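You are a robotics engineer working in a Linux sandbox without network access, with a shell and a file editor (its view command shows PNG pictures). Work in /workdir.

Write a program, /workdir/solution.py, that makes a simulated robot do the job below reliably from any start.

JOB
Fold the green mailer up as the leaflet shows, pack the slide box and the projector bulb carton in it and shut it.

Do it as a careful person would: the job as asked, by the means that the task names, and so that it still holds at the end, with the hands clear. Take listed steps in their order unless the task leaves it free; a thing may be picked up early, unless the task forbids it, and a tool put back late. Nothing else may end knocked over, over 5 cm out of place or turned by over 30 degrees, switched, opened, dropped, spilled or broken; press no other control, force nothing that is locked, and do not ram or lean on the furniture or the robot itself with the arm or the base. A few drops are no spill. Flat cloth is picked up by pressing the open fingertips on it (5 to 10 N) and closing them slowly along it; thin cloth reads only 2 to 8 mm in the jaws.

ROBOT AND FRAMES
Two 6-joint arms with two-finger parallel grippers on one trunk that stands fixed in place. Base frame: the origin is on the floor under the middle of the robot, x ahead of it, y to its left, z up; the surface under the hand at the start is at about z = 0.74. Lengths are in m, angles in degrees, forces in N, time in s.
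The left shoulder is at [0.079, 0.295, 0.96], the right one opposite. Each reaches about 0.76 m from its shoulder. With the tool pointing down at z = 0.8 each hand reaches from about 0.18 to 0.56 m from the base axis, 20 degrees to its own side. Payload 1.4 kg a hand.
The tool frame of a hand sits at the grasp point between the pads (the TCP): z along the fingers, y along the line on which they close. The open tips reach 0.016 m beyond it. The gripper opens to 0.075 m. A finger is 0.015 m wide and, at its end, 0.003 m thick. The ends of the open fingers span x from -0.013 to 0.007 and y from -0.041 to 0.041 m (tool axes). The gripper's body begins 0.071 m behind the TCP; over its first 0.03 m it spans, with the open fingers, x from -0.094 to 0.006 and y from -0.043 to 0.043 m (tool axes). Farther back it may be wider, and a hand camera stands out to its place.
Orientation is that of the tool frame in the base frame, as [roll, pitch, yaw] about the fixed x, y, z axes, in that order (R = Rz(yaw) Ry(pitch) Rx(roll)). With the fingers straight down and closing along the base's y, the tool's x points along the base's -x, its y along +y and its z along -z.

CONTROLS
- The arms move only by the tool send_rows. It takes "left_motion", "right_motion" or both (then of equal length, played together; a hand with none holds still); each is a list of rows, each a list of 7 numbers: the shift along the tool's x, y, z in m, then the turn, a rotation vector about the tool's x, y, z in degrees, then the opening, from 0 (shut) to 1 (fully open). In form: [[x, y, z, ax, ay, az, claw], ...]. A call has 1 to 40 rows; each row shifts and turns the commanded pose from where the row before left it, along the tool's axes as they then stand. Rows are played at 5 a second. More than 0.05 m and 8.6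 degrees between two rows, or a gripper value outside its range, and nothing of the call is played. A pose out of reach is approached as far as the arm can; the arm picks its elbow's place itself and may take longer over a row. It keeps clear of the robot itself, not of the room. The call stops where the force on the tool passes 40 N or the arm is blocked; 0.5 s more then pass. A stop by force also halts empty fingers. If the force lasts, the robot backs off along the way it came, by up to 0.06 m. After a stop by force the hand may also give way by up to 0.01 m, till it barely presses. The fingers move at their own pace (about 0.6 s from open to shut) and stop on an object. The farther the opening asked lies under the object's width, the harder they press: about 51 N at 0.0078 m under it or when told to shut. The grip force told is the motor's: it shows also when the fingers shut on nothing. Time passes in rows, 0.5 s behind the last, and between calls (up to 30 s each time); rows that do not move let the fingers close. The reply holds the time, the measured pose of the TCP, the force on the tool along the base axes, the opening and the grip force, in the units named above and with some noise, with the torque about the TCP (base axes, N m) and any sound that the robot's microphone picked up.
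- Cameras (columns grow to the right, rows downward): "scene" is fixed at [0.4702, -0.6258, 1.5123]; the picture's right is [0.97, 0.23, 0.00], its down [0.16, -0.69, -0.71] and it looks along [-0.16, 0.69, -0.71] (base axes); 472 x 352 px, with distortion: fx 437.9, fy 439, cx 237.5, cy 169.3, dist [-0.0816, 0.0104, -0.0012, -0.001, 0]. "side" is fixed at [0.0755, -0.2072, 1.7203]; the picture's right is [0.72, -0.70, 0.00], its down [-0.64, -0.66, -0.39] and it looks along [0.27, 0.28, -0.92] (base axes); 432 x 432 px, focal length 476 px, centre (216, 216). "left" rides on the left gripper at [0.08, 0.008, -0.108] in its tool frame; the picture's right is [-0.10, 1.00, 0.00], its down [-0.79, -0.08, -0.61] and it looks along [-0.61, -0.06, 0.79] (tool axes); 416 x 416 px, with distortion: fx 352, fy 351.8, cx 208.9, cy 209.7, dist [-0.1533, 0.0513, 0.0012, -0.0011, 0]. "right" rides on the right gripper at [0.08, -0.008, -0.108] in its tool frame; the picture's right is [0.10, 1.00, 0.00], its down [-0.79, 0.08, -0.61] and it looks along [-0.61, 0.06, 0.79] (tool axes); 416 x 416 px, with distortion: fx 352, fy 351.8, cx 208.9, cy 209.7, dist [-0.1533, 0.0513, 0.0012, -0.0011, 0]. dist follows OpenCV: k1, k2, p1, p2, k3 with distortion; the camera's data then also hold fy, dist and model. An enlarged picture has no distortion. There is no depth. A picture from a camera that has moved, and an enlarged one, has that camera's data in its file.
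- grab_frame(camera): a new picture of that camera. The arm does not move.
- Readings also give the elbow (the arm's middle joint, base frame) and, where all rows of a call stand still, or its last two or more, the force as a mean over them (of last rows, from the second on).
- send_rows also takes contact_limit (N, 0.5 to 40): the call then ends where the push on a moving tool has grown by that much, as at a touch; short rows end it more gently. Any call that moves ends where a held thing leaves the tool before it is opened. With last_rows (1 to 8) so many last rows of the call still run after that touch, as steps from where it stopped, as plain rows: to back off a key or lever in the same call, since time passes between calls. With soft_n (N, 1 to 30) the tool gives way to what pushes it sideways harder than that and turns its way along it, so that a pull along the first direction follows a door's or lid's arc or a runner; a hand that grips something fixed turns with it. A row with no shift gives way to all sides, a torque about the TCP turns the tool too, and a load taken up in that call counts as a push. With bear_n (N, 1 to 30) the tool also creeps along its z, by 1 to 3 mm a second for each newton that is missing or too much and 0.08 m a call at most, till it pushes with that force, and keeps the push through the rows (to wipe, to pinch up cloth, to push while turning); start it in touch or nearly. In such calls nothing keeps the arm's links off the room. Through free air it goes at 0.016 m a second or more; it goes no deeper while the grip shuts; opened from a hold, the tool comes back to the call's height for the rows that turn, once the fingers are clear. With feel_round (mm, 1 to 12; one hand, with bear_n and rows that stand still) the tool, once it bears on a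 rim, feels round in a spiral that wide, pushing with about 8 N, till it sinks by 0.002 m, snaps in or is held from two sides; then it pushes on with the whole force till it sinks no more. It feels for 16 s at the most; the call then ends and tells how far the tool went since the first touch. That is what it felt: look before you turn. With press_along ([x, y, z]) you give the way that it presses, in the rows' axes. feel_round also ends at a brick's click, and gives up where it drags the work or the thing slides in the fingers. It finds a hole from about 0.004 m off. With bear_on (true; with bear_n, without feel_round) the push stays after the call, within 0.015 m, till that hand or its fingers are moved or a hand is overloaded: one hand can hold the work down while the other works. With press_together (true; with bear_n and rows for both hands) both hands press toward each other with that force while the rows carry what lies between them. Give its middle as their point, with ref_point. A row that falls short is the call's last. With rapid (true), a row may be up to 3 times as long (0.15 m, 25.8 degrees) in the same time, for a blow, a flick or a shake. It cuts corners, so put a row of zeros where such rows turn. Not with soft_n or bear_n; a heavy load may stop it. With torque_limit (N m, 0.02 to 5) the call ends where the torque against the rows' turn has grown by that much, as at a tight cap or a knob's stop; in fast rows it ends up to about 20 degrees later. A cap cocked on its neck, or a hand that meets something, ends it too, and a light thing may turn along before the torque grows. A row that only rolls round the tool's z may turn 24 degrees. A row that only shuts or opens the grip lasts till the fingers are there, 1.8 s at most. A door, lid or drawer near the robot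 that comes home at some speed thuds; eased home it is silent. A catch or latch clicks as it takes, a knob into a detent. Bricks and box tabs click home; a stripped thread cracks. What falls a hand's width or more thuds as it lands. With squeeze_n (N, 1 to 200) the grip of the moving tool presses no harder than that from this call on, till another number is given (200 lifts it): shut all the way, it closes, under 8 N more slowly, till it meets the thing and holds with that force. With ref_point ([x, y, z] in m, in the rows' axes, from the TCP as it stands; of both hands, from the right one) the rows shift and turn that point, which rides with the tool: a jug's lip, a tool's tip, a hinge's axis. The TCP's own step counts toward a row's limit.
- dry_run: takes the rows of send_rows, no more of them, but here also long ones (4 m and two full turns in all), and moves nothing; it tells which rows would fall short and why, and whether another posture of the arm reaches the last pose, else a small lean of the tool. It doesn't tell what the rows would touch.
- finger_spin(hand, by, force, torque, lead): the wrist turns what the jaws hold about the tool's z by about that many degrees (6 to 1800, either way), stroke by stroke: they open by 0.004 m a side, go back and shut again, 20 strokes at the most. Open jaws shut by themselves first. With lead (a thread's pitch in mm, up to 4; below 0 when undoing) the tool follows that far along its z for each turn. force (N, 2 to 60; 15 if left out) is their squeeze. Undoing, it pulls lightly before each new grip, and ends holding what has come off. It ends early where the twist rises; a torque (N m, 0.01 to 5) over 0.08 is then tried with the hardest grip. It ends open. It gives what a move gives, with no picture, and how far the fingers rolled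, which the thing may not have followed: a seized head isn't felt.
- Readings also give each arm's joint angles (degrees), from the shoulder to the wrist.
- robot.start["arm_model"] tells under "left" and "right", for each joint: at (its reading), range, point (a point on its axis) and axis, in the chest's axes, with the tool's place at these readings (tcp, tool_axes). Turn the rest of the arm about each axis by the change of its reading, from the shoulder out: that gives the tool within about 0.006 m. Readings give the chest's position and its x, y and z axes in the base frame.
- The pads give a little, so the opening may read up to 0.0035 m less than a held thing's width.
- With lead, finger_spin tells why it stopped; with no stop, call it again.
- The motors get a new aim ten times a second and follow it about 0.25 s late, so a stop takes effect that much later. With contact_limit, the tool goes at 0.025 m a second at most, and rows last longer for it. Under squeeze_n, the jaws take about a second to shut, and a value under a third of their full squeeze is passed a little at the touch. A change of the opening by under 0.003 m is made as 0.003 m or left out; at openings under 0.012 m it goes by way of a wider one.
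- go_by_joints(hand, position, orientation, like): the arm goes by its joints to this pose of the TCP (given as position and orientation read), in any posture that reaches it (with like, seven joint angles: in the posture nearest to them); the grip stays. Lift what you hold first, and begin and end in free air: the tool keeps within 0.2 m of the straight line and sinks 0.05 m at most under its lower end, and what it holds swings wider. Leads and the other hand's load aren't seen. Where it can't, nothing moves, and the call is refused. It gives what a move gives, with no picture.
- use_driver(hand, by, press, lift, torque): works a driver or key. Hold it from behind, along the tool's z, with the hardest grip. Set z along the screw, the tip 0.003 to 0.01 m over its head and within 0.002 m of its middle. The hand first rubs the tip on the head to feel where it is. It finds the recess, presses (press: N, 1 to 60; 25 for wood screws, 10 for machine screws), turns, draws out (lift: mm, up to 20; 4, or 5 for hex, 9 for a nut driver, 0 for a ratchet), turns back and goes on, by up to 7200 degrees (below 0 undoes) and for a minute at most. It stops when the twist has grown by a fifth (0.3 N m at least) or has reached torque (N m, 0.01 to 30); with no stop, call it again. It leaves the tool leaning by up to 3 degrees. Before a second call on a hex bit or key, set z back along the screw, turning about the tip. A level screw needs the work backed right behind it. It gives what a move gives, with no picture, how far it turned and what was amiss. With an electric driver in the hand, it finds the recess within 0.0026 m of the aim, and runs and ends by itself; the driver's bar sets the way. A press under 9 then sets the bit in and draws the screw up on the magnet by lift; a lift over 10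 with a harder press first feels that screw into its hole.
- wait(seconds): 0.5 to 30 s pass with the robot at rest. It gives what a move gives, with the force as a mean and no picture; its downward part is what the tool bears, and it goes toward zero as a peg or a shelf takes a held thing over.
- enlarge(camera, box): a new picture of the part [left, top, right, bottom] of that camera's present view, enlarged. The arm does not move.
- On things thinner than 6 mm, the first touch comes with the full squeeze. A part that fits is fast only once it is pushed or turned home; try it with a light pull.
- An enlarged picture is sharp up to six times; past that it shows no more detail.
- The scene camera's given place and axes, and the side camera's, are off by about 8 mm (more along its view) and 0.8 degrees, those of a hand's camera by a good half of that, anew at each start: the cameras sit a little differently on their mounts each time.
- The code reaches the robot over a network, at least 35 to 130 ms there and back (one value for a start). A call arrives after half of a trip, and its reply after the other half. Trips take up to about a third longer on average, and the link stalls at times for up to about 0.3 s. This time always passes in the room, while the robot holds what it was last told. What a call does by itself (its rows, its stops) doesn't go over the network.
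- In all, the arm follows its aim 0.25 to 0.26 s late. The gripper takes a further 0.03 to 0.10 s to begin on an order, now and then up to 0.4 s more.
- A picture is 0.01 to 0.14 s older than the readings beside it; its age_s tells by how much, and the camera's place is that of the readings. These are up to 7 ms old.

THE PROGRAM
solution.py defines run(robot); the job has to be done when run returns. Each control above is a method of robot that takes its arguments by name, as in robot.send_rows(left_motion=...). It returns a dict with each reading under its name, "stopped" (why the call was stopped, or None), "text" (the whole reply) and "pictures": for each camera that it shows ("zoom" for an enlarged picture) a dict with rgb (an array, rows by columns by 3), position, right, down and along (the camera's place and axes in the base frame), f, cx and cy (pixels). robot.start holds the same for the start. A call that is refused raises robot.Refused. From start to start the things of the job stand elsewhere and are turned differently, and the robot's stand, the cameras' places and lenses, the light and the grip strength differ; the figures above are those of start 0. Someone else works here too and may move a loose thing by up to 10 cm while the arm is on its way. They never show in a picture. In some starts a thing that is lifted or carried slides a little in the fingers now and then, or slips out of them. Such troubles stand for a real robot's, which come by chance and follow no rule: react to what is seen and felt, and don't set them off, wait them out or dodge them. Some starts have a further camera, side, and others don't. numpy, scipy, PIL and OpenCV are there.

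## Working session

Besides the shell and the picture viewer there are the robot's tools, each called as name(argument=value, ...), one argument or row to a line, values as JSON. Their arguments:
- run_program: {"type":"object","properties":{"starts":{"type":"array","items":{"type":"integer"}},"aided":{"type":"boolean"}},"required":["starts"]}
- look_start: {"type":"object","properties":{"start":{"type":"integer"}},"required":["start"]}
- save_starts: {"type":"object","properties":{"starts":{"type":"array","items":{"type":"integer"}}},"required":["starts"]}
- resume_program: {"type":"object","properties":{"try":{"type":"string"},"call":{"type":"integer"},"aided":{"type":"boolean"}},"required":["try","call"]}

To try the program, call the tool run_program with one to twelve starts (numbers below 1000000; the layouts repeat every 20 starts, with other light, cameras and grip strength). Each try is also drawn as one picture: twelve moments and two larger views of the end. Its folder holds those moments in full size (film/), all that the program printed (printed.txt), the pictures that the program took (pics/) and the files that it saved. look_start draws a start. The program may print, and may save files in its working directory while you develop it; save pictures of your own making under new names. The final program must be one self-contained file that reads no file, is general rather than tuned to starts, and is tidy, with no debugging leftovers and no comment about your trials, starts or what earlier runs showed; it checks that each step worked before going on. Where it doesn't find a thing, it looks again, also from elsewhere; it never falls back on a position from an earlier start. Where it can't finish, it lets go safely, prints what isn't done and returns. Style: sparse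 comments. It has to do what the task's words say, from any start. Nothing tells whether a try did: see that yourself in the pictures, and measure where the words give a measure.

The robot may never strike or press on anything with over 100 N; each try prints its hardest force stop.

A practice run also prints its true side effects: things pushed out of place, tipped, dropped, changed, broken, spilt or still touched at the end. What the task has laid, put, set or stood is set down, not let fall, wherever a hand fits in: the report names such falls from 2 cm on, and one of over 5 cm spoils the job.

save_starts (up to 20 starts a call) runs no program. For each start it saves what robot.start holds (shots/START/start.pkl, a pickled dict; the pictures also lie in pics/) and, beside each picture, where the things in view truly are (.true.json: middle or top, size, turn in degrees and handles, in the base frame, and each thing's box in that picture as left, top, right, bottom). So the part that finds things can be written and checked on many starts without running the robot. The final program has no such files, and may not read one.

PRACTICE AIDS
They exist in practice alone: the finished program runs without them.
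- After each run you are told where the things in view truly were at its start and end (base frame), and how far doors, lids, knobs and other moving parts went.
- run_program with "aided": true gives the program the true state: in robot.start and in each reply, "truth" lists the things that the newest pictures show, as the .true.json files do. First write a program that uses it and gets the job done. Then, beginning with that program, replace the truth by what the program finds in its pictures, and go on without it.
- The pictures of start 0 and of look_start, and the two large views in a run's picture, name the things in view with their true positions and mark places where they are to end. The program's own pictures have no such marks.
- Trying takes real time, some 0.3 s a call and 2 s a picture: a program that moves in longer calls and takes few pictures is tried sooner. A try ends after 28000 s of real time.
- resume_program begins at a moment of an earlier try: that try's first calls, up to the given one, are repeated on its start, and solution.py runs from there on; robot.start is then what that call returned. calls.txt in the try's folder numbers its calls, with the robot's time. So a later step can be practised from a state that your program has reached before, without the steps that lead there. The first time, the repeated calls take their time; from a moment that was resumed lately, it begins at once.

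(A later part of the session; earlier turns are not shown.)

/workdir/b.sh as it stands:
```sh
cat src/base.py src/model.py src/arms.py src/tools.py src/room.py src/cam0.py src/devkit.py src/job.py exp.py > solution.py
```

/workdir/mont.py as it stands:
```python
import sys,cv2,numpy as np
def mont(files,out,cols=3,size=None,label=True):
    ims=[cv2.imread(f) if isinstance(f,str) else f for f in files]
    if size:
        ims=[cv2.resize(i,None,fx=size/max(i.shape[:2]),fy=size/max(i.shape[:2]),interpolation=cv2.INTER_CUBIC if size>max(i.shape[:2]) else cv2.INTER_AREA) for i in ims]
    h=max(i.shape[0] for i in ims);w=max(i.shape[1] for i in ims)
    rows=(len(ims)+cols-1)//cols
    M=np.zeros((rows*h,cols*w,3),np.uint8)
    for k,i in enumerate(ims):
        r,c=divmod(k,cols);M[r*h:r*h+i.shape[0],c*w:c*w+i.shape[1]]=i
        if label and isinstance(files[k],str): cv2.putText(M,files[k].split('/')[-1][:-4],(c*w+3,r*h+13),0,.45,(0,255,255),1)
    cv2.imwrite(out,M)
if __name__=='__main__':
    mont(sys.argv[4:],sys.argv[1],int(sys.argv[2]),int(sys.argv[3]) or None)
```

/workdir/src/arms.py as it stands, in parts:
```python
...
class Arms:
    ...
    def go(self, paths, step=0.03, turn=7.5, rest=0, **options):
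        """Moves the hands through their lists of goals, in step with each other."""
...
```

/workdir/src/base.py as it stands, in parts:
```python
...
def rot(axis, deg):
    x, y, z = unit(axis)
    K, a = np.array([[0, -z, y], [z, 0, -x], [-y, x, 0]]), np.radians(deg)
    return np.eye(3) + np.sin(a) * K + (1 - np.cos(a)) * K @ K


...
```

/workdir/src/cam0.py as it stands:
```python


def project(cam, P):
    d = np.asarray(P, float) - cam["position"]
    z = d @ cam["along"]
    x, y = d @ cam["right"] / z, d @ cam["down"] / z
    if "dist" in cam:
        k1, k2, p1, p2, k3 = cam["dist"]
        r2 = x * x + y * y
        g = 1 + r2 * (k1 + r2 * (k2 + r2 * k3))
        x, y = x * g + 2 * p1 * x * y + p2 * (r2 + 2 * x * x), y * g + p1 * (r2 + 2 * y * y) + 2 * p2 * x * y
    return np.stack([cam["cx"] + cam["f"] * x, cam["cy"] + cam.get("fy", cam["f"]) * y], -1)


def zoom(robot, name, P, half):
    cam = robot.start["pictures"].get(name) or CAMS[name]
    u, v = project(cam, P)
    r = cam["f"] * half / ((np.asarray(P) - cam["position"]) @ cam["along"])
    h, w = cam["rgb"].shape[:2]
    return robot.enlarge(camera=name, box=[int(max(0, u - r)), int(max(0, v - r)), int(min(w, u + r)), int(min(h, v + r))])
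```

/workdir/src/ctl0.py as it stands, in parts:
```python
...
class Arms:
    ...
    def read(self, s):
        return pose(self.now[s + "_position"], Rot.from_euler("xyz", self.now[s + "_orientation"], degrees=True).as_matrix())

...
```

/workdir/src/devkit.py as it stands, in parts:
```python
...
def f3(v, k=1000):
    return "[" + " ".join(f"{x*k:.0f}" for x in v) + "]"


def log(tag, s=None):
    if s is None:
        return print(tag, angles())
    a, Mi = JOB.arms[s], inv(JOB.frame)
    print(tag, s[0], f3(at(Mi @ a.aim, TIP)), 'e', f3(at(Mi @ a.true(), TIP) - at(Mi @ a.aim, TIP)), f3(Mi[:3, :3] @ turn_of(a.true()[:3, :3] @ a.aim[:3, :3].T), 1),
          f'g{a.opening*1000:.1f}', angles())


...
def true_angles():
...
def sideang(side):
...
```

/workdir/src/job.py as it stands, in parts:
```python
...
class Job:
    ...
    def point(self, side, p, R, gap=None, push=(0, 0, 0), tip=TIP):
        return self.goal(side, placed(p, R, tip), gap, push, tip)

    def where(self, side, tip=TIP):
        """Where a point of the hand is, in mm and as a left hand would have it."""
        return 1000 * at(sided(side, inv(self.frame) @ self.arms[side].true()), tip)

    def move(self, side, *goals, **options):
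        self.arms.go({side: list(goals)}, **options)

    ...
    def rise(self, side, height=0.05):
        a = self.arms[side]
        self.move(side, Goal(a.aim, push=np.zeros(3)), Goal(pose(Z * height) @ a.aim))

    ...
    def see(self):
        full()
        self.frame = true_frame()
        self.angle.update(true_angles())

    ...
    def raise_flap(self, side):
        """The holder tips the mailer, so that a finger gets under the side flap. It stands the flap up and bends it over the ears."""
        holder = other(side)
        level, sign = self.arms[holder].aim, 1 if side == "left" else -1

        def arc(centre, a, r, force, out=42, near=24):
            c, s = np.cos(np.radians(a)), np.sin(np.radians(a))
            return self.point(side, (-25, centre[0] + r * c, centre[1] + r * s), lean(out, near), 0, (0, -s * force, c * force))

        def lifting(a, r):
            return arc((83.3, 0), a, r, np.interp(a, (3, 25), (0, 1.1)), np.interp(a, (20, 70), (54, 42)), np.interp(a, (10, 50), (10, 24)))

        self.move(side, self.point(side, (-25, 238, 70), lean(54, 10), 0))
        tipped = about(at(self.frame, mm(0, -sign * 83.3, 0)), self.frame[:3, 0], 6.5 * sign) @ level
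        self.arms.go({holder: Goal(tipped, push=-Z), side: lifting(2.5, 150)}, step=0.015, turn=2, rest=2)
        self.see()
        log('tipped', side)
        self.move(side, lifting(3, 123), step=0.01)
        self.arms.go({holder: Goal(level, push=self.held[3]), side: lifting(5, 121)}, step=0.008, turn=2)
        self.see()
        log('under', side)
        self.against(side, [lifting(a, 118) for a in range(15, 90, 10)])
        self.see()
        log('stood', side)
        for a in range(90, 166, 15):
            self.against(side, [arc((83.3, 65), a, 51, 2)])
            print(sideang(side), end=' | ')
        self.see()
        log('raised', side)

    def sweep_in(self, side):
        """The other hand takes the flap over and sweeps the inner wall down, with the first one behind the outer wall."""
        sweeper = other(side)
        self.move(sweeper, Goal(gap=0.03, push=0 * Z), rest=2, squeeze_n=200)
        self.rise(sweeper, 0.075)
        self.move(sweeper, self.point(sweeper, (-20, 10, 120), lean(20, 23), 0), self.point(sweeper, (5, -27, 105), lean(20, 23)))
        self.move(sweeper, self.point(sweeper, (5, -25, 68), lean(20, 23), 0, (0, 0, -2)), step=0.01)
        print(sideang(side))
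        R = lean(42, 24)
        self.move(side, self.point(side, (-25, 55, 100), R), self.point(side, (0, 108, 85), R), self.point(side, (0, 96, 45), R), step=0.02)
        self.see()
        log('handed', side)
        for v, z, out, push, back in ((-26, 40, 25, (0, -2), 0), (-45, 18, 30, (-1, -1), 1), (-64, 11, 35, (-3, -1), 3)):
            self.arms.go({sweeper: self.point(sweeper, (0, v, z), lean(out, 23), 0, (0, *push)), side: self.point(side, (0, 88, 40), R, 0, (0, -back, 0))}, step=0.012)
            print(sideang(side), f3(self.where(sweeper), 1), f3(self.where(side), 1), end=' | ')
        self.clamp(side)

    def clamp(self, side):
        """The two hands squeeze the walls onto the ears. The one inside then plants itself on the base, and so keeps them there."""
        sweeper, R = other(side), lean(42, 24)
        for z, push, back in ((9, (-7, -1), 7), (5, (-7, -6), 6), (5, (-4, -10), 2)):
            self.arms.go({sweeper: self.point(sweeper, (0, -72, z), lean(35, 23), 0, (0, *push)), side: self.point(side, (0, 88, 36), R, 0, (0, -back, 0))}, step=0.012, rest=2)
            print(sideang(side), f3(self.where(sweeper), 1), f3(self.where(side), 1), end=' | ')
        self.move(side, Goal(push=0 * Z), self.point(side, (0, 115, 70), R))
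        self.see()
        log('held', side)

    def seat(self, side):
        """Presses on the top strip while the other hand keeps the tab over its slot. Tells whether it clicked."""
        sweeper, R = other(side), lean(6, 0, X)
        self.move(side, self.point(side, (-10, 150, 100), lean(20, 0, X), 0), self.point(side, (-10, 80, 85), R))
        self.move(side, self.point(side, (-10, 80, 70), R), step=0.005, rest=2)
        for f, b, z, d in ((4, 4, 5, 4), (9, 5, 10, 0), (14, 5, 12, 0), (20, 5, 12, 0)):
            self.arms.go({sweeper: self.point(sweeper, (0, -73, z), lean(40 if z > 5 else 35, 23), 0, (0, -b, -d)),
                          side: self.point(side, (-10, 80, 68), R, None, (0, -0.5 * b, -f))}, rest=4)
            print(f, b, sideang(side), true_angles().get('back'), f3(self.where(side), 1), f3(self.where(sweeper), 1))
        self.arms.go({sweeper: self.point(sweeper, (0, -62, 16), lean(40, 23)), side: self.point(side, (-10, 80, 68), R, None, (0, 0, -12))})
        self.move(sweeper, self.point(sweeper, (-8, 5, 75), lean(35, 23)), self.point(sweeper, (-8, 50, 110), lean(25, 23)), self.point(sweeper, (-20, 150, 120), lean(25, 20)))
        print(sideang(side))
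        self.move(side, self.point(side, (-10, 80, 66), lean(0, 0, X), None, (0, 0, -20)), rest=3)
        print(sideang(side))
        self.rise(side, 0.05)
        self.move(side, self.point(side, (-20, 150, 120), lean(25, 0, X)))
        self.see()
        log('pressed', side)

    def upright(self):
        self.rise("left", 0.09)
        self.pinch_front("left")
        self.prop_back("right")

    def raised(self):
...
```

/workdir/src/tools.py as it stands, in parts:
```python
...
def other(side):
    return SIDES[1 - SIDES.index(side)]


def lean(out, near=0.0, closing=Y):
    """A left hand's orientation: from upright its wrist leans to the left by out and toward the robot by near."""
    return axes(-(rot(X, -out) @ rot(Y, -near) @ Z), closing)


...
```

resume_program(
  try="099_start18",
  call=203,
  aided=true,
)

```text
start 18: the program ran to its end; ended at 392 s after 72 calls; force stops 0; side effects: ml box is still touched; ml box right inner is still touched; picture: runs/100_start18/film.png
truly, at the start (base frame, m): green mailer middle [0.336, -0.103, 0.741], turned -91.0 degrees; slide box middle [0.49, 0.253, 0.749], turned -8.0 degrees; green mailer inside top [0.34, -0.103, 0.743], turned -91.0 degrees; projector bulb carton middle [0.543, -0.367, 0.749], turned -74.0 degrees; pump strainer middle [0.375, 0.65, 0.904], turned -90.0 degrees; pump housing middle [0.384, 0.642, 0.869], turned -90.0 degrees; pump gasket middle [0.375, 0.65, 0.841], turned -90.0 degrees; scrap tray middle [0.45, 0.415, 0.754], turned -90.0 degrees; worn impeller middle [0.27, 0.46, 0.753], turned -90.0 degrees; pump motor middle [0.375, 0.65, 0.828], turned -90.0 degrees; knurled panel nut middle [0.26, -0.551, 0.755], turned -90.0 degrees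; knurled panel nut middle [0.26, -0.609, 0.755], turned -90.0 degrees; cartridge fuse middle [0.321, -0.58, 0.761], turned -90.0 degrees; cartridge fuse middle [0.369, -0.58, 0.761], turned -90.0 degrees; fuse parts board middle [0.35, -0.58, 0.752], turned -90.0 degrees; main plug middle [0.44, -0.58, 0.772], turned -90.0 degrees
truly, at the end (base frame, m): green mailer middle [0.405, -0.008, 0.741], turned -93.0 degrees; slide box middle [0.461, 0.286, 0.749], turned -1.0 degrees; green mailer inside top [0.409, -0.008, 0.743], turned -93.0 degrees; projector bulb carton middle [0.543, -0.367, 0.749], turned -74.0 degrees; green mailer right inner wall middle [0.4, -0.084, 0.777], turned to 109.6 degrees (shut 90.0, open 0.0); green mailer right outer wall middle [0.4, -0.091, 0.774], turned to 89.9 degrees (shut 90.0, open 0.0); green mailer right front ear middle [0.369, -0.086, 0.774], turned to 89.5 degrees (shut 90.0, open 0.0); green mailer right back ear middle [0.434, -0.09, 0.775], turned to 89.5 degrees (shut 90.0, open 0.0); green mailer right wall top middle [0.4, -0.088, 0.808], turned to 70.4 degrees (shut 90.0, open 0.0); green mailer right lid wing middle [0.468, -0.107, 0.855], turned to 0.1 degrees (shut 90.0, open 0.0); green mailer front wall middle [0.351, -0.004, 0.774], turned to 85.2 degrees (shut 90.0, open 0.0); green mailer back wall middle [0.461, -0.011, 0.774], turned to 81.9 degrees (shut 90.0, open 0.0); green mailer lid middle [0.474, -0.012, 0.855], turned to -1.5 degrees (shut 90.0, open 0.0); green mailer left front ear middle [0.378, 0.071, 0.774], turned to 97.2 degrees (shut 90.0, open 0.0); green mailer left back ear middle [0.443, 0.067, 0.775], turned to 96.9 degrees (shut 90.0, open 0.0); green mailer tuck flap middle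 [0.487, -0.012, 0.933], turned to -0.0 degrees (shut 90.0, open 0.0)
truly, parts that move: green mailer left back ear turns from 90 (shut) to 0 (open) degrees: 97.2 at the start, 96.9 to 97.2 on the way, 96.9 at the end; green mailer left front ear turns from 90 (shut) to 0 (open) degrees: 97.5 at the start, 97.2 to 97.5 on the way, 97.2 at the end; green mailer left outer wall turns from 90 (shut) to 0 (open) degrees: 0 at the start, -0.1 to 5.7 on the way, 0.1 at the end; green mailer back wall turns from 90 (shut) to 0 (open) degrees: 61.2 at the start, 61.2 to 92.7 on the way, 81.9 at the end; green mailer front wall turns from 90 (shut) to 0 (open) degrees: 68.6 at the start, 68.5 to 90.6 on the way, 85.2 at the end; green mailer left wall top turns from 90 (shut) to 0 (open) degrees: -0.1 at the start, -0.1 to 0.1 on the way, 0.1 at the end; green mailer right inner wall turns from 90 (shut) to 0 (open) degrees: 0.6 at the start, 0.6 to 110.9 on the way, 109.6 at the end; green mailer right wall top turns from 90 (shut) to 0 (open) degrees: -0.6 at the start, -0.6 to 81.8 on the way, 70.4 at the end
tipped r [-26 -235 7] e [-0 -1 -0] [-0 -0 0] g0.0 ba=81 fr=89 Lbaea=97 Lfrea=97 Lliwi=-1 Lou=6 li=-1 Rfrea=97 | [0.403, -0.008, 0.75] y-3 t6
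under r [-25 -207 11] e [1 -1 -1] [-0 -0 -0] g0.0 ba=80 fr=89 Lbaea=97 Lfrea=97 Lliwi=-1 Lou=1 li=-1 Rfrea=97 Rin=3 Rou=7 Rto=4 | [0.403, -0.005, 0.741] y-3 t0
stood r [-27 -94 118] e [1 2 1] [0 -0 0] g0.0 ba=80 fr=90 Lbaea=97 Lfrea=97 Lou=1 Rbaea=93 Rfrea=97 Rin=7 Rou=79 Rto=8 | [0.403, -0.004, 0.741] y-2 t0
85.7 7.1 6.4 | 90.6 8.7 7.4 | 90.6 16.3 13.1 | 90.6 32.9 13.6 | 90.6 50.2 13.6 | 90.6 68.4 13.0 | raised r [-25 -34 78] e [-1 0 -0] [0 -0 -0] g0.0 ba=80 fr=89 Lbaea=97 Lfrea=97 Lou=1 li=-1 Rbaea=93 Rfrea=97 Rin=13 Rou=91 Rto=69 | [0.403, -0.004, 0.741] y-2 t0
== raised done at call 237, t=354
90.2 76.4 18.2
handed r [-0 -96 45] e [0 1 0] [0 -0 0] g0.0 ba=81 fr=85 Lbaea=97 Lfrea=97 Lliwi=-1 li=-1 Rbaea=94 Rfrea=97 Rin=17 Rou=90 Rto=78 | [0.403, -0.004, 0.741] y-2 t0
90.1 81.3 40.3 [1 -26 43] [0 88 39] | 90.0 81.8 66.4 [-1 -48 22] [1 85 41] | 90.2 80.3 86.5 [-2 -65 13] [1 85 41] | 90.4 69.1 110.9 [-1 -77 13] [1 82 40] | 90.4 70.3 109.7 [-3 -77 7] [0 81 40] | 90.2 70.3 109.7 [-1 -78 7] [1 82 40] | held r [-0 -112 70] e [1 0 1] [-0 -0 0] g0.0 ba=81 fr=85 Lbaea=97 Lfrea=97 li=-1 Rbaea=90 Rfrea=90 Rin=110 Rou=90 Rto=70 | [0.405, -0.007, 0.741] y-3 t0
== rolled done at call 265, t=377
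propped r [-0 -159 90] e [1 0 1] [-0 -0 -0] g0.0 ba=82 fr=85 Lbaea=97 Lfrea=97 li=-2 Rbaea=90 Rfrea=90 Rin=110 Rou=90 Rto=70 | [0.405, -0.008, 0.741] y-3 t0
STOP right hand out of reach, approached as far as the arm can: row 13 (row 13: the arm would meet the other arm; short by 0.009 m and 2.0 degrees)
TROUBLE a move ended early: right hand out of reach, approached as far as the arm can: row 13 (row 13: the arm would meet the other arm; short by 0.009 m and 2.0 degrees)
end ba=82 fr=85 Lbaea=97 Lfrea=97 li=-2 Rbaea=90 Rfrea=90 Rin=110 Rou=90 Rto=70 | [0.405, -0.008, 0.741] y-3 t0
```

```bash
cd /workdir; head -c 3000 $(ls -d runs/* | tail -1)/printed.txt
```

```text
tipped r [-26 -235 7] e [-0 -1 -0] [-0 -0 0] g0.0 ba=81 fr=89 Lbaea=97 Lfrea=97 Lliwi=-1 Lou=6 li=-1 Rfrea=97 | [0.403, -0.008, 0.75] y-3 t6
under r [-25 -207 11] e [1 -1 -1] [-0 -0 -0] g0.0 ba=80 fr=89 Lbaea=97 Lfrea=97 Lliwi=-1 Lou=1 li=-1 Rfrea=97 Rin=3 Rou=7 Rto=4 | [0.403, -0.005, 0.741] y-3 t0
stood r [-27 -94 118] e [1 2 1] [0 -0 0] g0.0 ba=80 fr=90 Lbaea=97 Lfrea=97 Lou=1 Rbaea=93 Rfrea=97 Rin=7 Rou=79 Rto=8 | [0.403, -0.004, 0.741] y-2 t0
85.7 7.1 6.4 | 90.6 8.7 7.4 | 90.6 16.3 13.1 | 90.6 32.9 13.6 | 90.6 50.2 13.6 | 90.6 68.4 13.0 | raised r [-25 -34 78] e [-1 0 -0] [0 -0 -0] g0.0 ba=80 fr=89 Lbaea=97 Lfrea=97 Lou=1 li=-1 Rbaea=93 Rfrea=97 Rin=13 Rou=91 Rto=69 | [0.403, -0.004, 0.741] y-2 t0
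== raised done at call 237, t=354
90.2 76.4 18.2
handed r [-0 -96 45] e [0 1 0] [0 -0 0] g0.0 ba=81 fr=85 Lbaea=97 Lfrea=97 Lliwi=-1 li=-1 Rbaea=94 Rfrea=97 Rin=17 Rou=90 Rto=78 | [0.403, -0.004, 0.741] y-2 t0
90.1 81.3 40.3 [1 -26 43] [0 88 39] | 90.0 81.8 66.4 [-1 -48 22] [1 85 41] | 90.2 80.3 86.5 [-2 -65 13] [1 85 41] | 90.4 69.1 110.9 [-1 -77 13] [1 82 40] | 90.4 70.3 109.7 [-3 -77 7] [0 81 40] | 90.2 70.3 109.7 [-1 -78 7] [1 82 40] | held r [-0 -112 70] e [1 0 1] [-0 -0 0] g0.0 ba=81 fr=85 Lbaea=97 Lfrea=97 li=-1 Rbaea=90 Rfrea=90 Rin=110 Rou=90 Rto=70 | [0.405, -0.007, 0.741] y-3 t0
== rolled done at call 265, t=377
propped r [-0 -159 90] e [1 0 1] [-0 -0 -0] g0.0 ba=82 fr=85 Lbaea=97 Lfrea=97 li=-2 Rbaea=90 Rfrea=90 Rin=110 Rou=90 Rto=70 | [0.405, -0.008, 0.741] y-3 t0
STOP right hand out of reach, approached as far as the arm can: row 13 (row 13: the arm would meet the other arm; short by 0.009 m and 2.0 degrees)
TROUBLE a move ended early: right hand out of reach, approached as far as the arm can: row 13 (row 13: the arm would meet the other arm; short by 0.009 m and 2.0 degrees)
end ba=82 fr=85 Lbaea=97 Lfrea=97 li=-2 Rbaea=90 Rfrea=90 Rin=110 Rou=90 Rto=70 | [0.405, -0.008, 0.741] y-3 t0
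```

```bash
cd /workdir; python3 - <<'E'
s=open('src/job.py').read()
a=s.index("    def seat(self, side):")
b=s.index("    def upright(self):")
s=s[:a]+'''    def seat(self, side):
        """Presses on the top strip while the other hand keeps the tab over its slot. Tells whether it clicked."""
        sweeper = other(side)

        def presser(z, out=5, push=(0, 0), v=77):
            return self.point(side, (-10, v, z), rot(X, -out) @ rot(Z, 75) @ lean(0), 0, (0, *push))

        self.move(side, presser(110, 20, v=150), presser(85))
        self.move(side, presser(70), step=0.005, rest=2)
        for f, b, z, d in ((4, 4, 5, 4), (9, 5, 10, 0), (14, 5, 12, 0), (20, 5, 12, 0), (25, 5, 12, 0), (25, 1, 12, 0), (25, 5, 12, 0)):
            self.arms.go({sweeper: self.point(sweeper, (-9, -73, z), lean(40 if z > 5 else 35, 23), 0, (0, -b, -d)), side: presser(68, 5, (-0.5 * b, -f))}, rest=4)
            print(f, b, sideang(side), true_angles().get('back'), f3(self.where(side), 1), f3(self.where(sweeper), 1))
        self.see()
        self.arms.go({sweeper: self.point(sweeper, (-9, -62, 16), lean(40, 23)), side: presser(68, 5, (0, -12))})
        self.move(sweeper, self.point(sweeper, (-9, 5, 75), lean(35, 23)), self.point(sweeper, (-9, 50, 110), lean(25, 23)), self.point(sweeper, (-20, 150, 120), lean(25, 20)))
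        print(sideang(side))
        self.move(side, presser(66, 0, (0, -20)), rest=3)
        print(sideang(side))
        self.rise(side, 0.05)
        self.move(side, self.point(side, (-20, 150, 120), lean(25, 20)))
        self.see()
        log('pressed', side)

'''+s[b:]
s=s.replace("self.point(sweeper, (0, v, z), lean(out, 23)","self.point(sweeper, (-9, v, z), lean(out, 23)").replace("self.point(sweeper, (0, -72, z)","self.point(sweeper, (-9, -72, z)")
s=s.replace("self.point(side, (0, 88, 40)","self.point(side, (-9, 88, 40)").replace("self.point(side, (0, 88, 36)","self.point(side, (-9, 88, 36)").replace("self.point(side, (0, 108, 85), R), self.point(side, (0, 96, 45), R)","self.point(side, (-9, 108, 85), R), self.point(side, (-9, 96, 45), R)").replace("self.point(side, (0, 115, 70), R)","self.point(side, (-9, 115, 70), R)")
s=s.replace("(5, -27, 105)","(-3, -27, 105)").replace("(5, -25, 68)","(-3, -25, 68)").replace("(-25, centre[0]","(-30, centre[0]").replace("(-25, 238, 70)","(-30, 238, 70)").replace("(-25, 55, 100)","(-30, 55, 100)")
open('src/job.py','w').write(s)
E
sh b.sh
```

```text
(no output)
```

resume_program(
  try="099_start18",
  call=203,
  aided=true,
)

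```text
start 18: the program ran to its end; ended at 392 s after 72 calls; force stops 0; side effects: ml box is still touched; ml box right inner is still touched; picture: runs/101_start18/film.png
truly, at the start (base frame, m): green mailer middle [0.336, -0.103, 0.741], turned -91.0 degrees; slide box middle [0.49, 0.253, 0.749], turned -8.0 degrees; green mailer inside top [0.34, -0.103, 0.743], turned -91.0 degrees; projector bulb carton middle [0.543, -0.367, 0.749], turned -74.0 degrees; pump strainer middle [0.375, 0.65, 0.904], turned -90.0 degrees; pump housing middle [0.384, 0.642, 0.869], turned -90.0 degrees; pump gasket middle [0.375, 0.65, 0.841], turned -90.0 degrees; scrap tray middle [0.45, 0.415, 0.754], turned -90.0 degrees; worn impeller middle [0.27, 0.46, 0.753], turned -90.0 degrees; pump motor middle [0.375, 0.65, 0.828], turned -90.0 degrees; knurled panel nut middle [0.26, -0.551, 0.755], turned -90.0 degrees; knurled panel nut middle [0.26, -0.609, 0.755], turned -90.0 degrees; cartridge fuse middle [0.321, -0.58, 0.761], turned -90.0 degrees; cartridge fuse middle [0.369, -0.58, 0.761], turned -90.0 degrees; fuse parts board middle [0.35, -0.58, 0.752], turned -90.0 degrees; main plug middle [0.44, -0.58, 0.772], turned -90.0 degrees
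truly, at the end (base frame, m): green mailer middle [0.405, -0.006, 0.741], turned -93.0 degrees; slide box middle [0.461, 0.286, 0.749], turned -1.0 degrees; green mailer inside top [0.409, -0.007, 0.743], turned -93.0 degrees; projector bulb carton middle [0.543, -0.367, 0.749], turned -74.0 degrees; green mailer right inner wall middle [0.401, -0.083, 0.777], turned to 108.6 degrees (shut 90.0, open 0.0); green mailer right outer wall middle [0.401, -0.09, 0.774], turned to 89.9 degrees (shut 90.0, open 0.0); green mailer right front ear middle [0.37, -0.085, 0.774], turned to 89.5 degrees (shut 90.0, open 0.0); green mailer right wall top middle [0.401, -0.086, 0.808], turned to 71.4 degrees (shut 90.0, open 0.0); green mailer right lid wing middle [0.457, -0.105, 0.856], turned to 0.1 degrees (shut 90.0, open 0.0); green mailer front wall middle [0.351, -0.004, 0.774], turned to 85.3 degrees (shut 90.0, open 0.0); green mailer back wall middle [0.458, -0.009, 0.774], turned to 87.9 degrees (shut 90.0, open 0.0); green mailer lid middle [0.461, -0.009, 0.856], turned to -1.0 degrees (shut 90.0, open 0.0); green mailer left front ear middle [0.377, 0.072, 0.774], turned to 97.2 degrees (shut 90.0, open 0.0); green mailer tuck flap middle [0.466, -0.009, 0.935], turned to -0.0 degrees (shut 90.0, open 0.0); green mailer left back ear middle [0.439, 0.069, 0.773], turned to 96.9 degrees (shut 90.0, open 0.0); green mailer left outer wall middle [0.411, 0.109, 0.742], turned to 0.1 degrees (shut 90.0, open 0.0)
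truly, parts that move: green mailer left front ear turns from 90 (shut) to 0 (open) degrees: 97.5 at the start, 97.2 to 97.5 on the way, 97.2 at the end; green mailer front wall turns from 90 (shut) to 0 (open) degrees: 88.7 at the start, 85.3 to 89.5 on the way, 85.3 at the end; green mailer left back ear turns from 90 (shut) to 0 (open) degrees: 97.1 at the start, 96.9 to 97.1 on the way, 96.9 at the end; green mailer right inner wall turns from 90 (shut) to 0 (open) degrees: 0.6 at the start, 0.6 to 111 on the way, 108.6 at the end; green mailer right wall top turns from 90 (shut) to 0 (open) degrees: -0.6 at the start, -0.6 to 82.3 on the way, 71.4 at the end; green mailer left outer wall turns from 90 (shut) to 0 (open) degrees: 0.1 at the start, 0 to 5.9 on the way, 0.1 at the end; green mailer right lid wing turns from 90 (shut) to 0 (open) degrees: 0.1 at the start, 0.1 to 0.1 on the way, 0.1 at the end; green mailer right outer wall turns from 90 (shut) to 0 (open) degrees: 0.3 at the start, 0.3 to 90.6 on the way, 89.9 at the end
tipped r [-30 -235 7] e [-1 1 -0] [-0 0 0] g0.0 ba=81 fr=89 Lbaea=97 Lfrea=97 Lliwi=-1 Lou=6 li=-1 Rfrea=97 | [0.402, -0.008, 0.75] y-3 t6
under r [-30 -208 11] e [0 -2 -1] [-0 -0 -0] g0.0 ba=81 fr=89 Lbaea=97 Lfrea=97 Lliwi=-1 Lou=1 li=-1 Rfrea=97 Rin=3 Rou=6 Rto=3 | [0.402, -0.004, 0.741] y-3 t0
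stood r [-32 -93 118] e [1 2 1] [1 -0 0] g0.0 ba=80 fr=89 Lbaea=97 Lfrea=97 Lou=1 Rbaea=93 Rfrea=97 Rin=7 Rou=79 Rto=7 | [0.402, -0.004, 0.741] y-2 t0
85.7 7.0 6.3 | 90.6 8.4 7.1 | 90.6 16.2 13.0 | 90.6 32.5 13.8 | 90.6 49.0 13.7 | 90.5 68.6 12.9 | raised r [-30 -34 78] e [-2 0 -0] [0 0 0] g0.0 ba=80 fr=90 Lbaea=97 Lfrea=97 Lou=1 li=-1 Rbaea=93 Rfrea=97 Rin=13 Rou=90 Rto=69 | [0.402, -0.004, 0.741] y-2 t0
== raised done at call 237, t=355
90.3 76.8 18.4
handed r [-9 -96 45] e [0 1 -0] [-0 0 0] g0.0 ba=81 fr=85 Lbaea=97 Lfrea=97 Lliwi=-1 li=-1 Rbaea=94 Rfrea=97 Rin=17 Rou=90 Rto=78 | [0.402, -0.004, 0.741] y-2 t0
90.2 81.8 41.2 [-7 -27 43] [-10 88 40] | 90.2 82.2 66.4 [-9 -48 22] [-8 85 42] | 90.4 80.4 86.1 [-10 -64 13] [-9 84 41] | 90.4 69.0 111.0 [-10 -76 13] [-9 81 41] | 90.4 70.8 109.2 [-11 -76 7] [-9 81 40] | 90.1 70.8 109.2 [-10 -77 7] [-8 82 39] | held r [-10 -113 70] e [0 -0 1] [-0 -0 0] g0.0 ba=81 fr=85 Lbaea=97 Lfrea=97 li=-1 Rbaea=90 Rfrea=90 Rin=109 Rou=90 Rto=71 | [0.405, -0.006, 0.741] y-3 t0
== rolled done at call 265, t=377
propped r [0 -160 90] e [2 -0 1] [0 -0 0] g0.0 ba=88 fr=85 Lbaea=97 Lfrea=97 li=-1 Rbaea=90 Rfrea=90 Rin=109 Rou=90 Rto=71 | [0.405, -0.006, 0.741] y-3 t0
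STOP right hand out of reach, approached as far as the arm can: row 16 (row 16: the arm would meet the other arm; short by 0.007 m and 1.0 degrees)
TROUBLE a move ended early: right hand out of reach, approached as far as the arm can: row 16 (row 16: the arm would meet the other arm; short by 0.007 m and 1.0 degrees)
end ba=88 fr=85 Lbaea=97 Lfrea=97 li=-1 Rbaea=90 Rfrea=90 Rin=109 Rou=90 Rto=71 | [0.405, -0.006, 0.741] y-3 t0
```

```bash
cd /workdir; head -c 3300 $(ls -d runs/* | tail -1)/printed.txt | tail -c 2700
```

```text
tipped r [-30 -235 7] e [-1 1 -0] [-0 0 0] g0.0 ba=81 fr=89 Lbaea=97 Lfrea=97 Lliwi=-1 Lou=6 li=-1 Rfrea=97 | [0.402, -0.008, 0.75] y-3 t6
under r [-30 -208 11] e [0 -2 -1] [-0 -0 -0] g0.0 ba=81 fr=89 Lbaea=97 Lfrea=97 Lliwi=-1 Lou=1 li=-1 Rfrea=97 Rin=3 Rou=6 Rto=3 | [0.402, -0.004, 0.741] y-3 t0
stood r [-32 -93 118] e [1 2 1] [1 -0 0] g0.0 ba=80 fr=89 Lbaea=97 Lfrea=97 Lou=1 Rbaea=93 Rfrea=97 Rin=7 Rou=79 Rto=7 | [0.402, -0.004, 0.741] y-2 t0
85.7 7.0 6.3 | 90.6 8.4 7.1 | 90.6 16.2 13.0 | 90.6 32.5 13.8 | 90.6 49.0 13.7 | 90.5 68.6 12.9 | raised r [-30 -34 78] e [-2 0 -0] [0 0 0] g0.0 ba=80 fr=90 Lbaea=97 Lfrea=97 Lou=1 li=-1 Rbaea=93 Rfrea=97 Rin=13 Rou=90 Rto=69 | [0.402, -0.004, 0.741] y-2 t0
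== raised done at call 237, t=355
90.3 76.8 18.4
handed r [-9 -96 45] e [0 1 -0] [-0 0 0] g0.0 ba=81 fr=85 Lbaea=97 Lfrea=97 Lliwi=-1 li=-1 Rbaea=94 Rfrea=97 Rin=17 Rou=90 Rto=78 | [0.402, -0.004, 0.741] y-2 t0
90.2 81.8 41.2 [-7 -27 43] [-10 88 40] | 90.2 82.2 66.4 [-9 -48 22] [-8 85 42] | 90.4 80.4 86.1 [-10 -64 13] [-9 84 41] | 90.4 69.0 111.0 [-10 -76 13] [-9 81 41] | 90.4 70.8 109.2 [-11 -76 7] [-9 81 40] | 90.1 70.8 109.2 [-10 -77 7] [-8 82 39] | held r [-10 -113 70] e [0 -0 1] [-0 -0 0] g0.0 ba=81 fr=85 Lbaea=97 Lfrea=97 li=-1 Rbaea=90 Rfrea=90 Rin=109 Rou=90 Rto=71 | [0.405, -0.006, 0.741] y-3 t0
== rolled done at call 265, t=377
propped r [0 -160 90] e [2 -0 1] [0 -0 0] g0.0 ba=88 fr=85 Lbaea=97 Lfrea=97 li=-1 Rbaea=90 Rfrea=90 Rin=109 Rou=90 Rto=71 | [0.405, -0.006, 0.741] y-3 t0
STOP right hand out of reach, approached as far as the arm can: row 16 (row 16: the arm would meet the other arm; short by 0.007 m and 1.0 degrees)
TROUBLE a move ended early: right hand out of reach, approached as far as the arm can: row 16 (row 16: the arm would meet the other arm; short by 0.007 m and 1.0 degrees)
end ba=88 fr=85 Lbaea=97 Lfrea=97 li=-1 Rbaea=90 Rfrea=90 Rin=109 Rou=90 Rto=71 | [0.405, -0.006, 0.741] y-3 t0
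```

```bash
cd /workdir; python3 - <<'E'
s=open('src/job.py').read()
s=s.replace("lean(35, 23), 0, (0, *push)), side","lean(40, 24), 0, (0, *push)), side").replace("lean(40 if z > 5 else 35, 23)","lean(40, 24)").replace("def presser(z, out=5","def presser(z, out=9").replace("presser(68, 5,","presser(68, 9,")
s=s.replace("(-9, ","(-10, ").replace("(-64, 11, 35, (-3, -1), 3)","(-64, 11, 38, (-3, -1), 3)")
open('src/job.py','w').write(s)
E
sh b.sh
```

```text
(no output)
```

resume_program(
  try="101_start18",
  call=237,
  aided=true,
)

```text
start 18: the program ran to its end; ended at 395 s after 40 calls; force stops 0; side effects: none; picture: runs/102_start18/film.png
truly, at the start (base frame, m): green mailer middle [0.336, -0.103, 0.741], turned -91.0 degrees; slide box middle [0.49, 0.253, 0.749], turned -8.0 degrees; green mailer inside top [0.34, -0.103, 0.743], turned -91.0 degrees; projector bulb carton middle [0.543, -0.367, 0.749], turned -74.0 degrees; pump strainer middle [0.375, 0.65, 0.904], turned -90.0 degrees; pump housing middle [0.384, 0.642, 0.869], turned -90.0 degrees; pump gasket middle [0.375, 0.65, 0.841], turned -90.0 degrees; scrap tray middle [0.45, 0.415, 0.754], turned -90.0 degrees; worn impeller middle [0.27, 0.46, 0.753], turned -90.0 degrees; pump motor middle [0.375, 0.65, 0.828], turned -90.0 degrees; knurled panel nut middle [0.26, -0.551, 0.755], turned -90.0 degrees; knurled panel nut middle [0.26, -0.609, 0.755], turned -90.0 degrees; cartridge fuse middle [0.321, -0.58, 0.761], turned -90.0 degrees; cartridge fuse middle [0.369, -0.58, 0.761], turned -90.0 degrees; fuse parts board middle [0.35, -0.58, 0.752], turned -90.0 degrees; main plug middle [0.44, -0.58, 0.772], turned -90.0 degrees
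truly, at the end (base frame, m): green mailer middle [0.407, -0.011, 0.741], turned -91.0 degrees; slide box middle [0.461, 0.286, 0.749], turned -1.0 degrees; green mailer inside top [0.411, -0.011, 0.743], turned -91.0 degrees; projector bulb carton middle [0.543, -0.367, 0.749], turned -74.0 degrees; green mailer right inner wall middle [0.405, -0.087, 0.777], turned to 107.2 degrees (shut 90.0, open 0.0); green mailer right front ear middle [0.374, -0.09, 0.774], turned to 89.5 degrees (shut 90.0, open 0.0); green mailer right wall top middle [0.405, -0.091, 0.808], turned to 71.9 degrees (shut 90.0, open 0.0); green mailer right outer wall middle [0.405, -0.094, 0.774], turned to 89.8 degrees (shut 90.0, open 0.0); green mailer right lid wing middle [0.457, -0.108, 0.856], turned to 0.1 degrees (shut 90.0, open 0.0); green mailer front wall middle [0.353, -0.01, 0.774], turned to 85.2 degrees (shut 90.0, open 0.0); green mailer back wall middle [0.458, -0.012, 0.774], turned to 90.1 degrees (shut 90.0, open 0.0); green mailer lid middle [0.459, -0.012, 0.856], turned to -1.1 degrees (shut 90.0, open 0.0); green mailer left front ear middle [0.377, 0.067, 0.774], turned to 97.1 degrees (shut 90.0, open 0.0); green mailer left back ear middle [0.437, 0.066, 0.773], turned to 96.9 degrees (shut 90.0, open 0.0); green mailer tuck flap middle [0.461, -0.012, 0.935], turned to -0.0 degrees (shut 90.0, open 0.0); green mailer left outer wall middle [0.409, 0.105, 0.742], turned to 0.0 degrees (shut 90.0, open 0.0)
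truly, parts that move: green mailer left front ear turns from 90 (shut) to 0 (open) degrees: 97.5 at the start, 97.1 to 97.5 on the way, 97.1 at the end; green mailer front wall turns from 90 (shut) to 0 (open) degrees: 88.7 at the start, 85.2 to 89.5 on the way, 85.2 at the end; green mailer left back ear turns from 90 (shut) to 0 (open) degrees: 97.1 at the start, 96.9 to 97.1 on the way, 96.9 at the end; green mailer right inner wall turns from 90 (shut) to 0 (open) degrees: 0.6 at the start, 0.6 to 110.7 on the way, 107.2 at the end; green mailer right wall top turns from 90 (shut) to 0 (open) degrees: -0.6 at the start, -0.6 to 82.1 on the way, 71.9 at the end; green mailer left outer wall turns from 90 (shut) to 0 (open) degrees: 0.1 at the start, 0 to 5.9 on the way, 0 at the end; green mailer right lid wing turns from 90 (shut) to 0 (open) degrees: 0.1 at the start, 0.1 to 0.1 on the way, 0.1 at the end; green mailer right outer wall turns from 90 (shut) to 0 (open) degrees: 0.3 at the start, 0.3 to 90.6 on the way, 89.8 at the end
90.3 76.6 19.3
handed r [-10 -96 45] e [0 0 0] [-0 -0 0] g0.0 ba=81 fr=85 Lbaea=97 Lfrea=97 Lliwi=-1 li=-1 Rbaea=94 Rfrea=97 Rin=18 Rou=90 Rto=78 | [0.402, -0.004, 0.741] y-2 t0
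90.1 81.4 40.2 [-9 -27 44] [-11 88 39] | 90.1 82.1 66.3 [-10 -48 22] [-10 85 41] | 90.3 80.6 85.8 [-11 -64 13] [-11 85 41] | 90.4 69.3 110.7 [-11 -76 14] [-11 81 41] | 90.3 71.5 108.6 [-12 -76 7] [-11 81 40] | 90.1 71.5 108.6 [-11 -77 8] [-11 82 39] | held r [-13 -113 70] e [-1 0 0] [0 0 0] g0.0 ba=81 fr=85 Lbaea=97 Lfrea=97 li=-1 Rbaea=90 Rfrea=90 Rin=109 Rou=90 Rto=72 | [0.405, -0.006, 0.741] y-2 t0
== rolled done at call 265, t=377
~1 propped r [3 -160 90] e [2 -0 1] [-0 -0 0] g0.0 ba=90 fr=85 Lbaea=97 Lfrea=97 li=-1 Rbaea=90 Rfrea=90 Rin=108 Rou=90 Rto=72 | [0.405, -0.006, 0.741] y-3 t0
STOP stopped in row 2 (left hand): the arm was blocked (forearm on the other arm); the commanded pose is now the measured one
TROUBLE a move ended early: stopped in row 2 (left hand): the arm was blocked (forearm on the other arm); the commanded pose is now the measured one
end ba=90 fr=85 Lbaea=97 Lfrea=97 li=-1 Rbaea=90 Rfrea=90 Rin=107 Rou=90 Rto=72 | [0.407, -0.011, 0.741] y-1 t0
```

```bash
cd /workdir; head -c 2300 $(ls -d runs/* | tail -1)/printed.txt
```

```text
90.3 76.6 19.3
handed r [-10 -96 45] e [0 0 0] [-0 -0 0] g0.0 ba=81 fr=85 Lbaea=97 Lfrea=97 Lliwi=-1 li=-1 Rbaea=94 Rfrea=97 Rin=18 Rou=90 Rto=78 | [0.402, -0.004, 0.741] y-2 t0
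90.1 81.4 40.2 [-9 -27 44] [-11 88 39] | 90.1 82.1 66.3 [-10 -48 22] [-10 85 41] | 90.3 80.6 85.8 [-11 -64 13] [-11 85 41] | 90.4 69.3 110.7 [-11 -76 14] [-11 81 41] | 90.3 71.5 108.6 [-12 -76 7] [-11 81 40] | 90.1 71.5 108.6 [-11 -77 8] [-11 82 39] | held r [-13 -113 70] e [-1 0 0] [0 0 0] g0.0 ba=81 fr=85 Lbaea=97 Lfrea=97 li=-1 Rbaea=90 Rfrea=90 Rin=109 Rou=90 Rto=72 | [0.405, -0.006, 0.741] y-2 t0
== rolled done at call 265, t=377
~1 propped r [3 -160 90] e [2 -0 1] [-0 -0 0] g0.0 ba=90 fr=85 Lbaea=97 Lfrea=97 li=-1 Rbaea=90 Rfrea=90 Rin=108 Rou=90 Rto=72 | [0.405, -0.006, 0.741] y-3 t0
STOP stopped in row 2 (left hand): the arm was blocked (forearm on the other arm); the commanded pose is now the measured one
TROUBLE a move ended early: stopped in row 2 (left hand): the arm was blocked (forearm on the other arm); the commanded pose is now the measured one
end ba=90 fr=85 Lbaea=97 Lfrea=97 li=-1 Rbaea=90 Rfrea=90 Rin=107 Rou=90 Rto=72 | [0.407, -0.011, 0.741] y-1 t0
```

```bash
cd /workdir; d=$(ls -d runs/* | tail -1); ls $d/film; python3 mont.py v/a.png 2 750 $(ls $d/pics/*.png | tail -1) $(ls $d/film/*.png | tail -3); sed -n 1,60p clr.py
```

```text
00_335s.png
01_335s.png
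02_353s.png
03_353s.png
04_353s.png
05_372s.png
06_372s.png
07_392s.png
08_392s.png
09_392s.png
10_395s.png
11_395s.png
import pickle
for f in ('base','model','arms'): exec(open(f'/workdir/src/{f}.py').read())
from scipy.spatial.distance import cdist
st=pickle.load(open('/workdir/shots/18/start.pkl','rb'))
K={s:Kin(st['arm_model'][s],np.array(st['chest position'])) for s in SIDES}
def line(a,b,r,step=8):
    a,b=np.array(a,float),np.array(b,float); n=max(2,int(np.linalg.norm(b-a)/step)+1)
    return np.c_[np.linspace(a,b,n),np.full(n,r)]
import functools
@functools.lru_cache(None)
def hand(gap,sign):
    P={}; f=[]; t0=[]
    for z,x0 in ((15,-5),(10,-11),(4,-17),(-3,-24),(-11,-32),(-20,-41),(-30,-52),(-40,-66),(-52,-96)):
        r=(2.5+.28*(16-z))/2
        for s in (1,-1): (t0 if z>5 else f).append(line([6-r,s*(gap/2+r),z],[x0+r,s*(gap/2+r),z],r))
    P['tip']=np.vstack(t0); P['finger']=np.vstack(f)
    w=max(44,gap/2+27)
    P['rail']=np.vstack([line([-91,y,z],[-1,y,z],7,10) for y in np.linspace(-37,37,7) for z in (-67,-81)]+[line([-91,s*(w-5),-65],[-1,s*(w-5),-65],5,10) for s in (1,-1)])
    P['box']=line([-85,-5,-97],[-85,5,-97],12)
    P['cyl']=line([-44,0,-100],[-44,0,-170],29,15)
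    P['cam']=np.vstack([line([-15,0,-122],[80,8*sign,-122],6),line([88,8*sign,-121],[88,8*sign,-121],18)])
    return {k:v/1000 for k,v in P.items()}
def body(s,T,gap):
    k=K[s]; q,m=k.solve(T); F,p,a=k.chain(q)
    P={n:np.c_[at(T,v[:,:3]),v[:,3]] for n,v in hand(round(gap*1000),1 if s=='left' else -1).items()}
    w=at(T,[-.044,0,-.166])
    P['m5']=line(w*1e3,(w+a[4]*.042)*1e3,30,15)/1e3
    P['j4']=line(p[3]*1e3,p[4]*1e3,32,15)/1e3
    P['fore']=line(p[2]*1e3,p[3]*1e3,32,15)/1e3
    return P,q,m
def poly_d(Q,O):
    A,B=O,np.roll(O,-1,0); E=B-A; D=Q[:,None]-A
    t=np.clip((D*E).sum(2)/(E*E).sum(1),0,1); d=np.linalg.norm(D-t[...,None]*E,axis=2).min(1)
    c=((A[:,1]>Q[:,1:])!=(B[:,1]>Q[:,1:]))&(Q[:,:1]<A[:,0]+(Q[:,1:]-A[:,1])*E[:,0]/np.where(E[:,1]==0,1e-12,E[:,1]))
    return np.where(c.sum(1)%2,0,d)
def dists(P,frame,ang):
    out={}; names=list(P); S=np.vstack([P[n] for n in names]); idx=np.cumsum([0]+[len(P[n]) for n in names[:-1]])
    def put(k,d):
        for n,v in zip(names,np.minimum.reduceat(d-S[:,3],idx)): out[n,k]=v*1000
    for k,T in panel_poses(frame,ang).items():
        if abs(T[2,2]-1)<1e-6 and T[2,3]<.742: continue
        Q=at(inv(T),S[:,:3]); put(k,np.hypot(poly_d(Q[:,:2],PANELS[k][3]),Q[:,2])-HALF)
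    put('table',S[:,2]-.743)
    d=np.maximum(np.array([-1,-1,.80])-S[:,:3],S[:,:3]-[.16,1,.89]); put('plate',np.linalg.norm(np.maximum(d,0),axis=1)+np.minimum(d.max(1),0))
    return out
def report(tag,frame,ang,hands,below=12,skip=('tip',)):
    B={}; s=tag
    for side,(T,gap) in hands.items():
        P,q,m=body(side,T,gap); B[side]=P; d=dists(P,frame,ang)
        s+=f" | {side[0]} q{q.round().astype(int).tolist()} sp{m:.0f} "+" ".join(f"{a}/{b.replace('left ','L').replace('right ','R')}:{v:.0f}" for (a,b),v in sorted(d.items(),key=lambda kv:kv[1]) if v<below and a not in skip)
    if len(B)==2:
        d={(i,j):(cdist(a[:,:3],b[:,:3])-a[:,3:]-b[:,3]).min()*1000 for i,a in B['left'].items() for j,b in B['right'].items()}
        k=min(d,key=d.get); s+=f" | LR {k[0]}/{k[1]}:{d[k]:.0f}"
    print(s)
```

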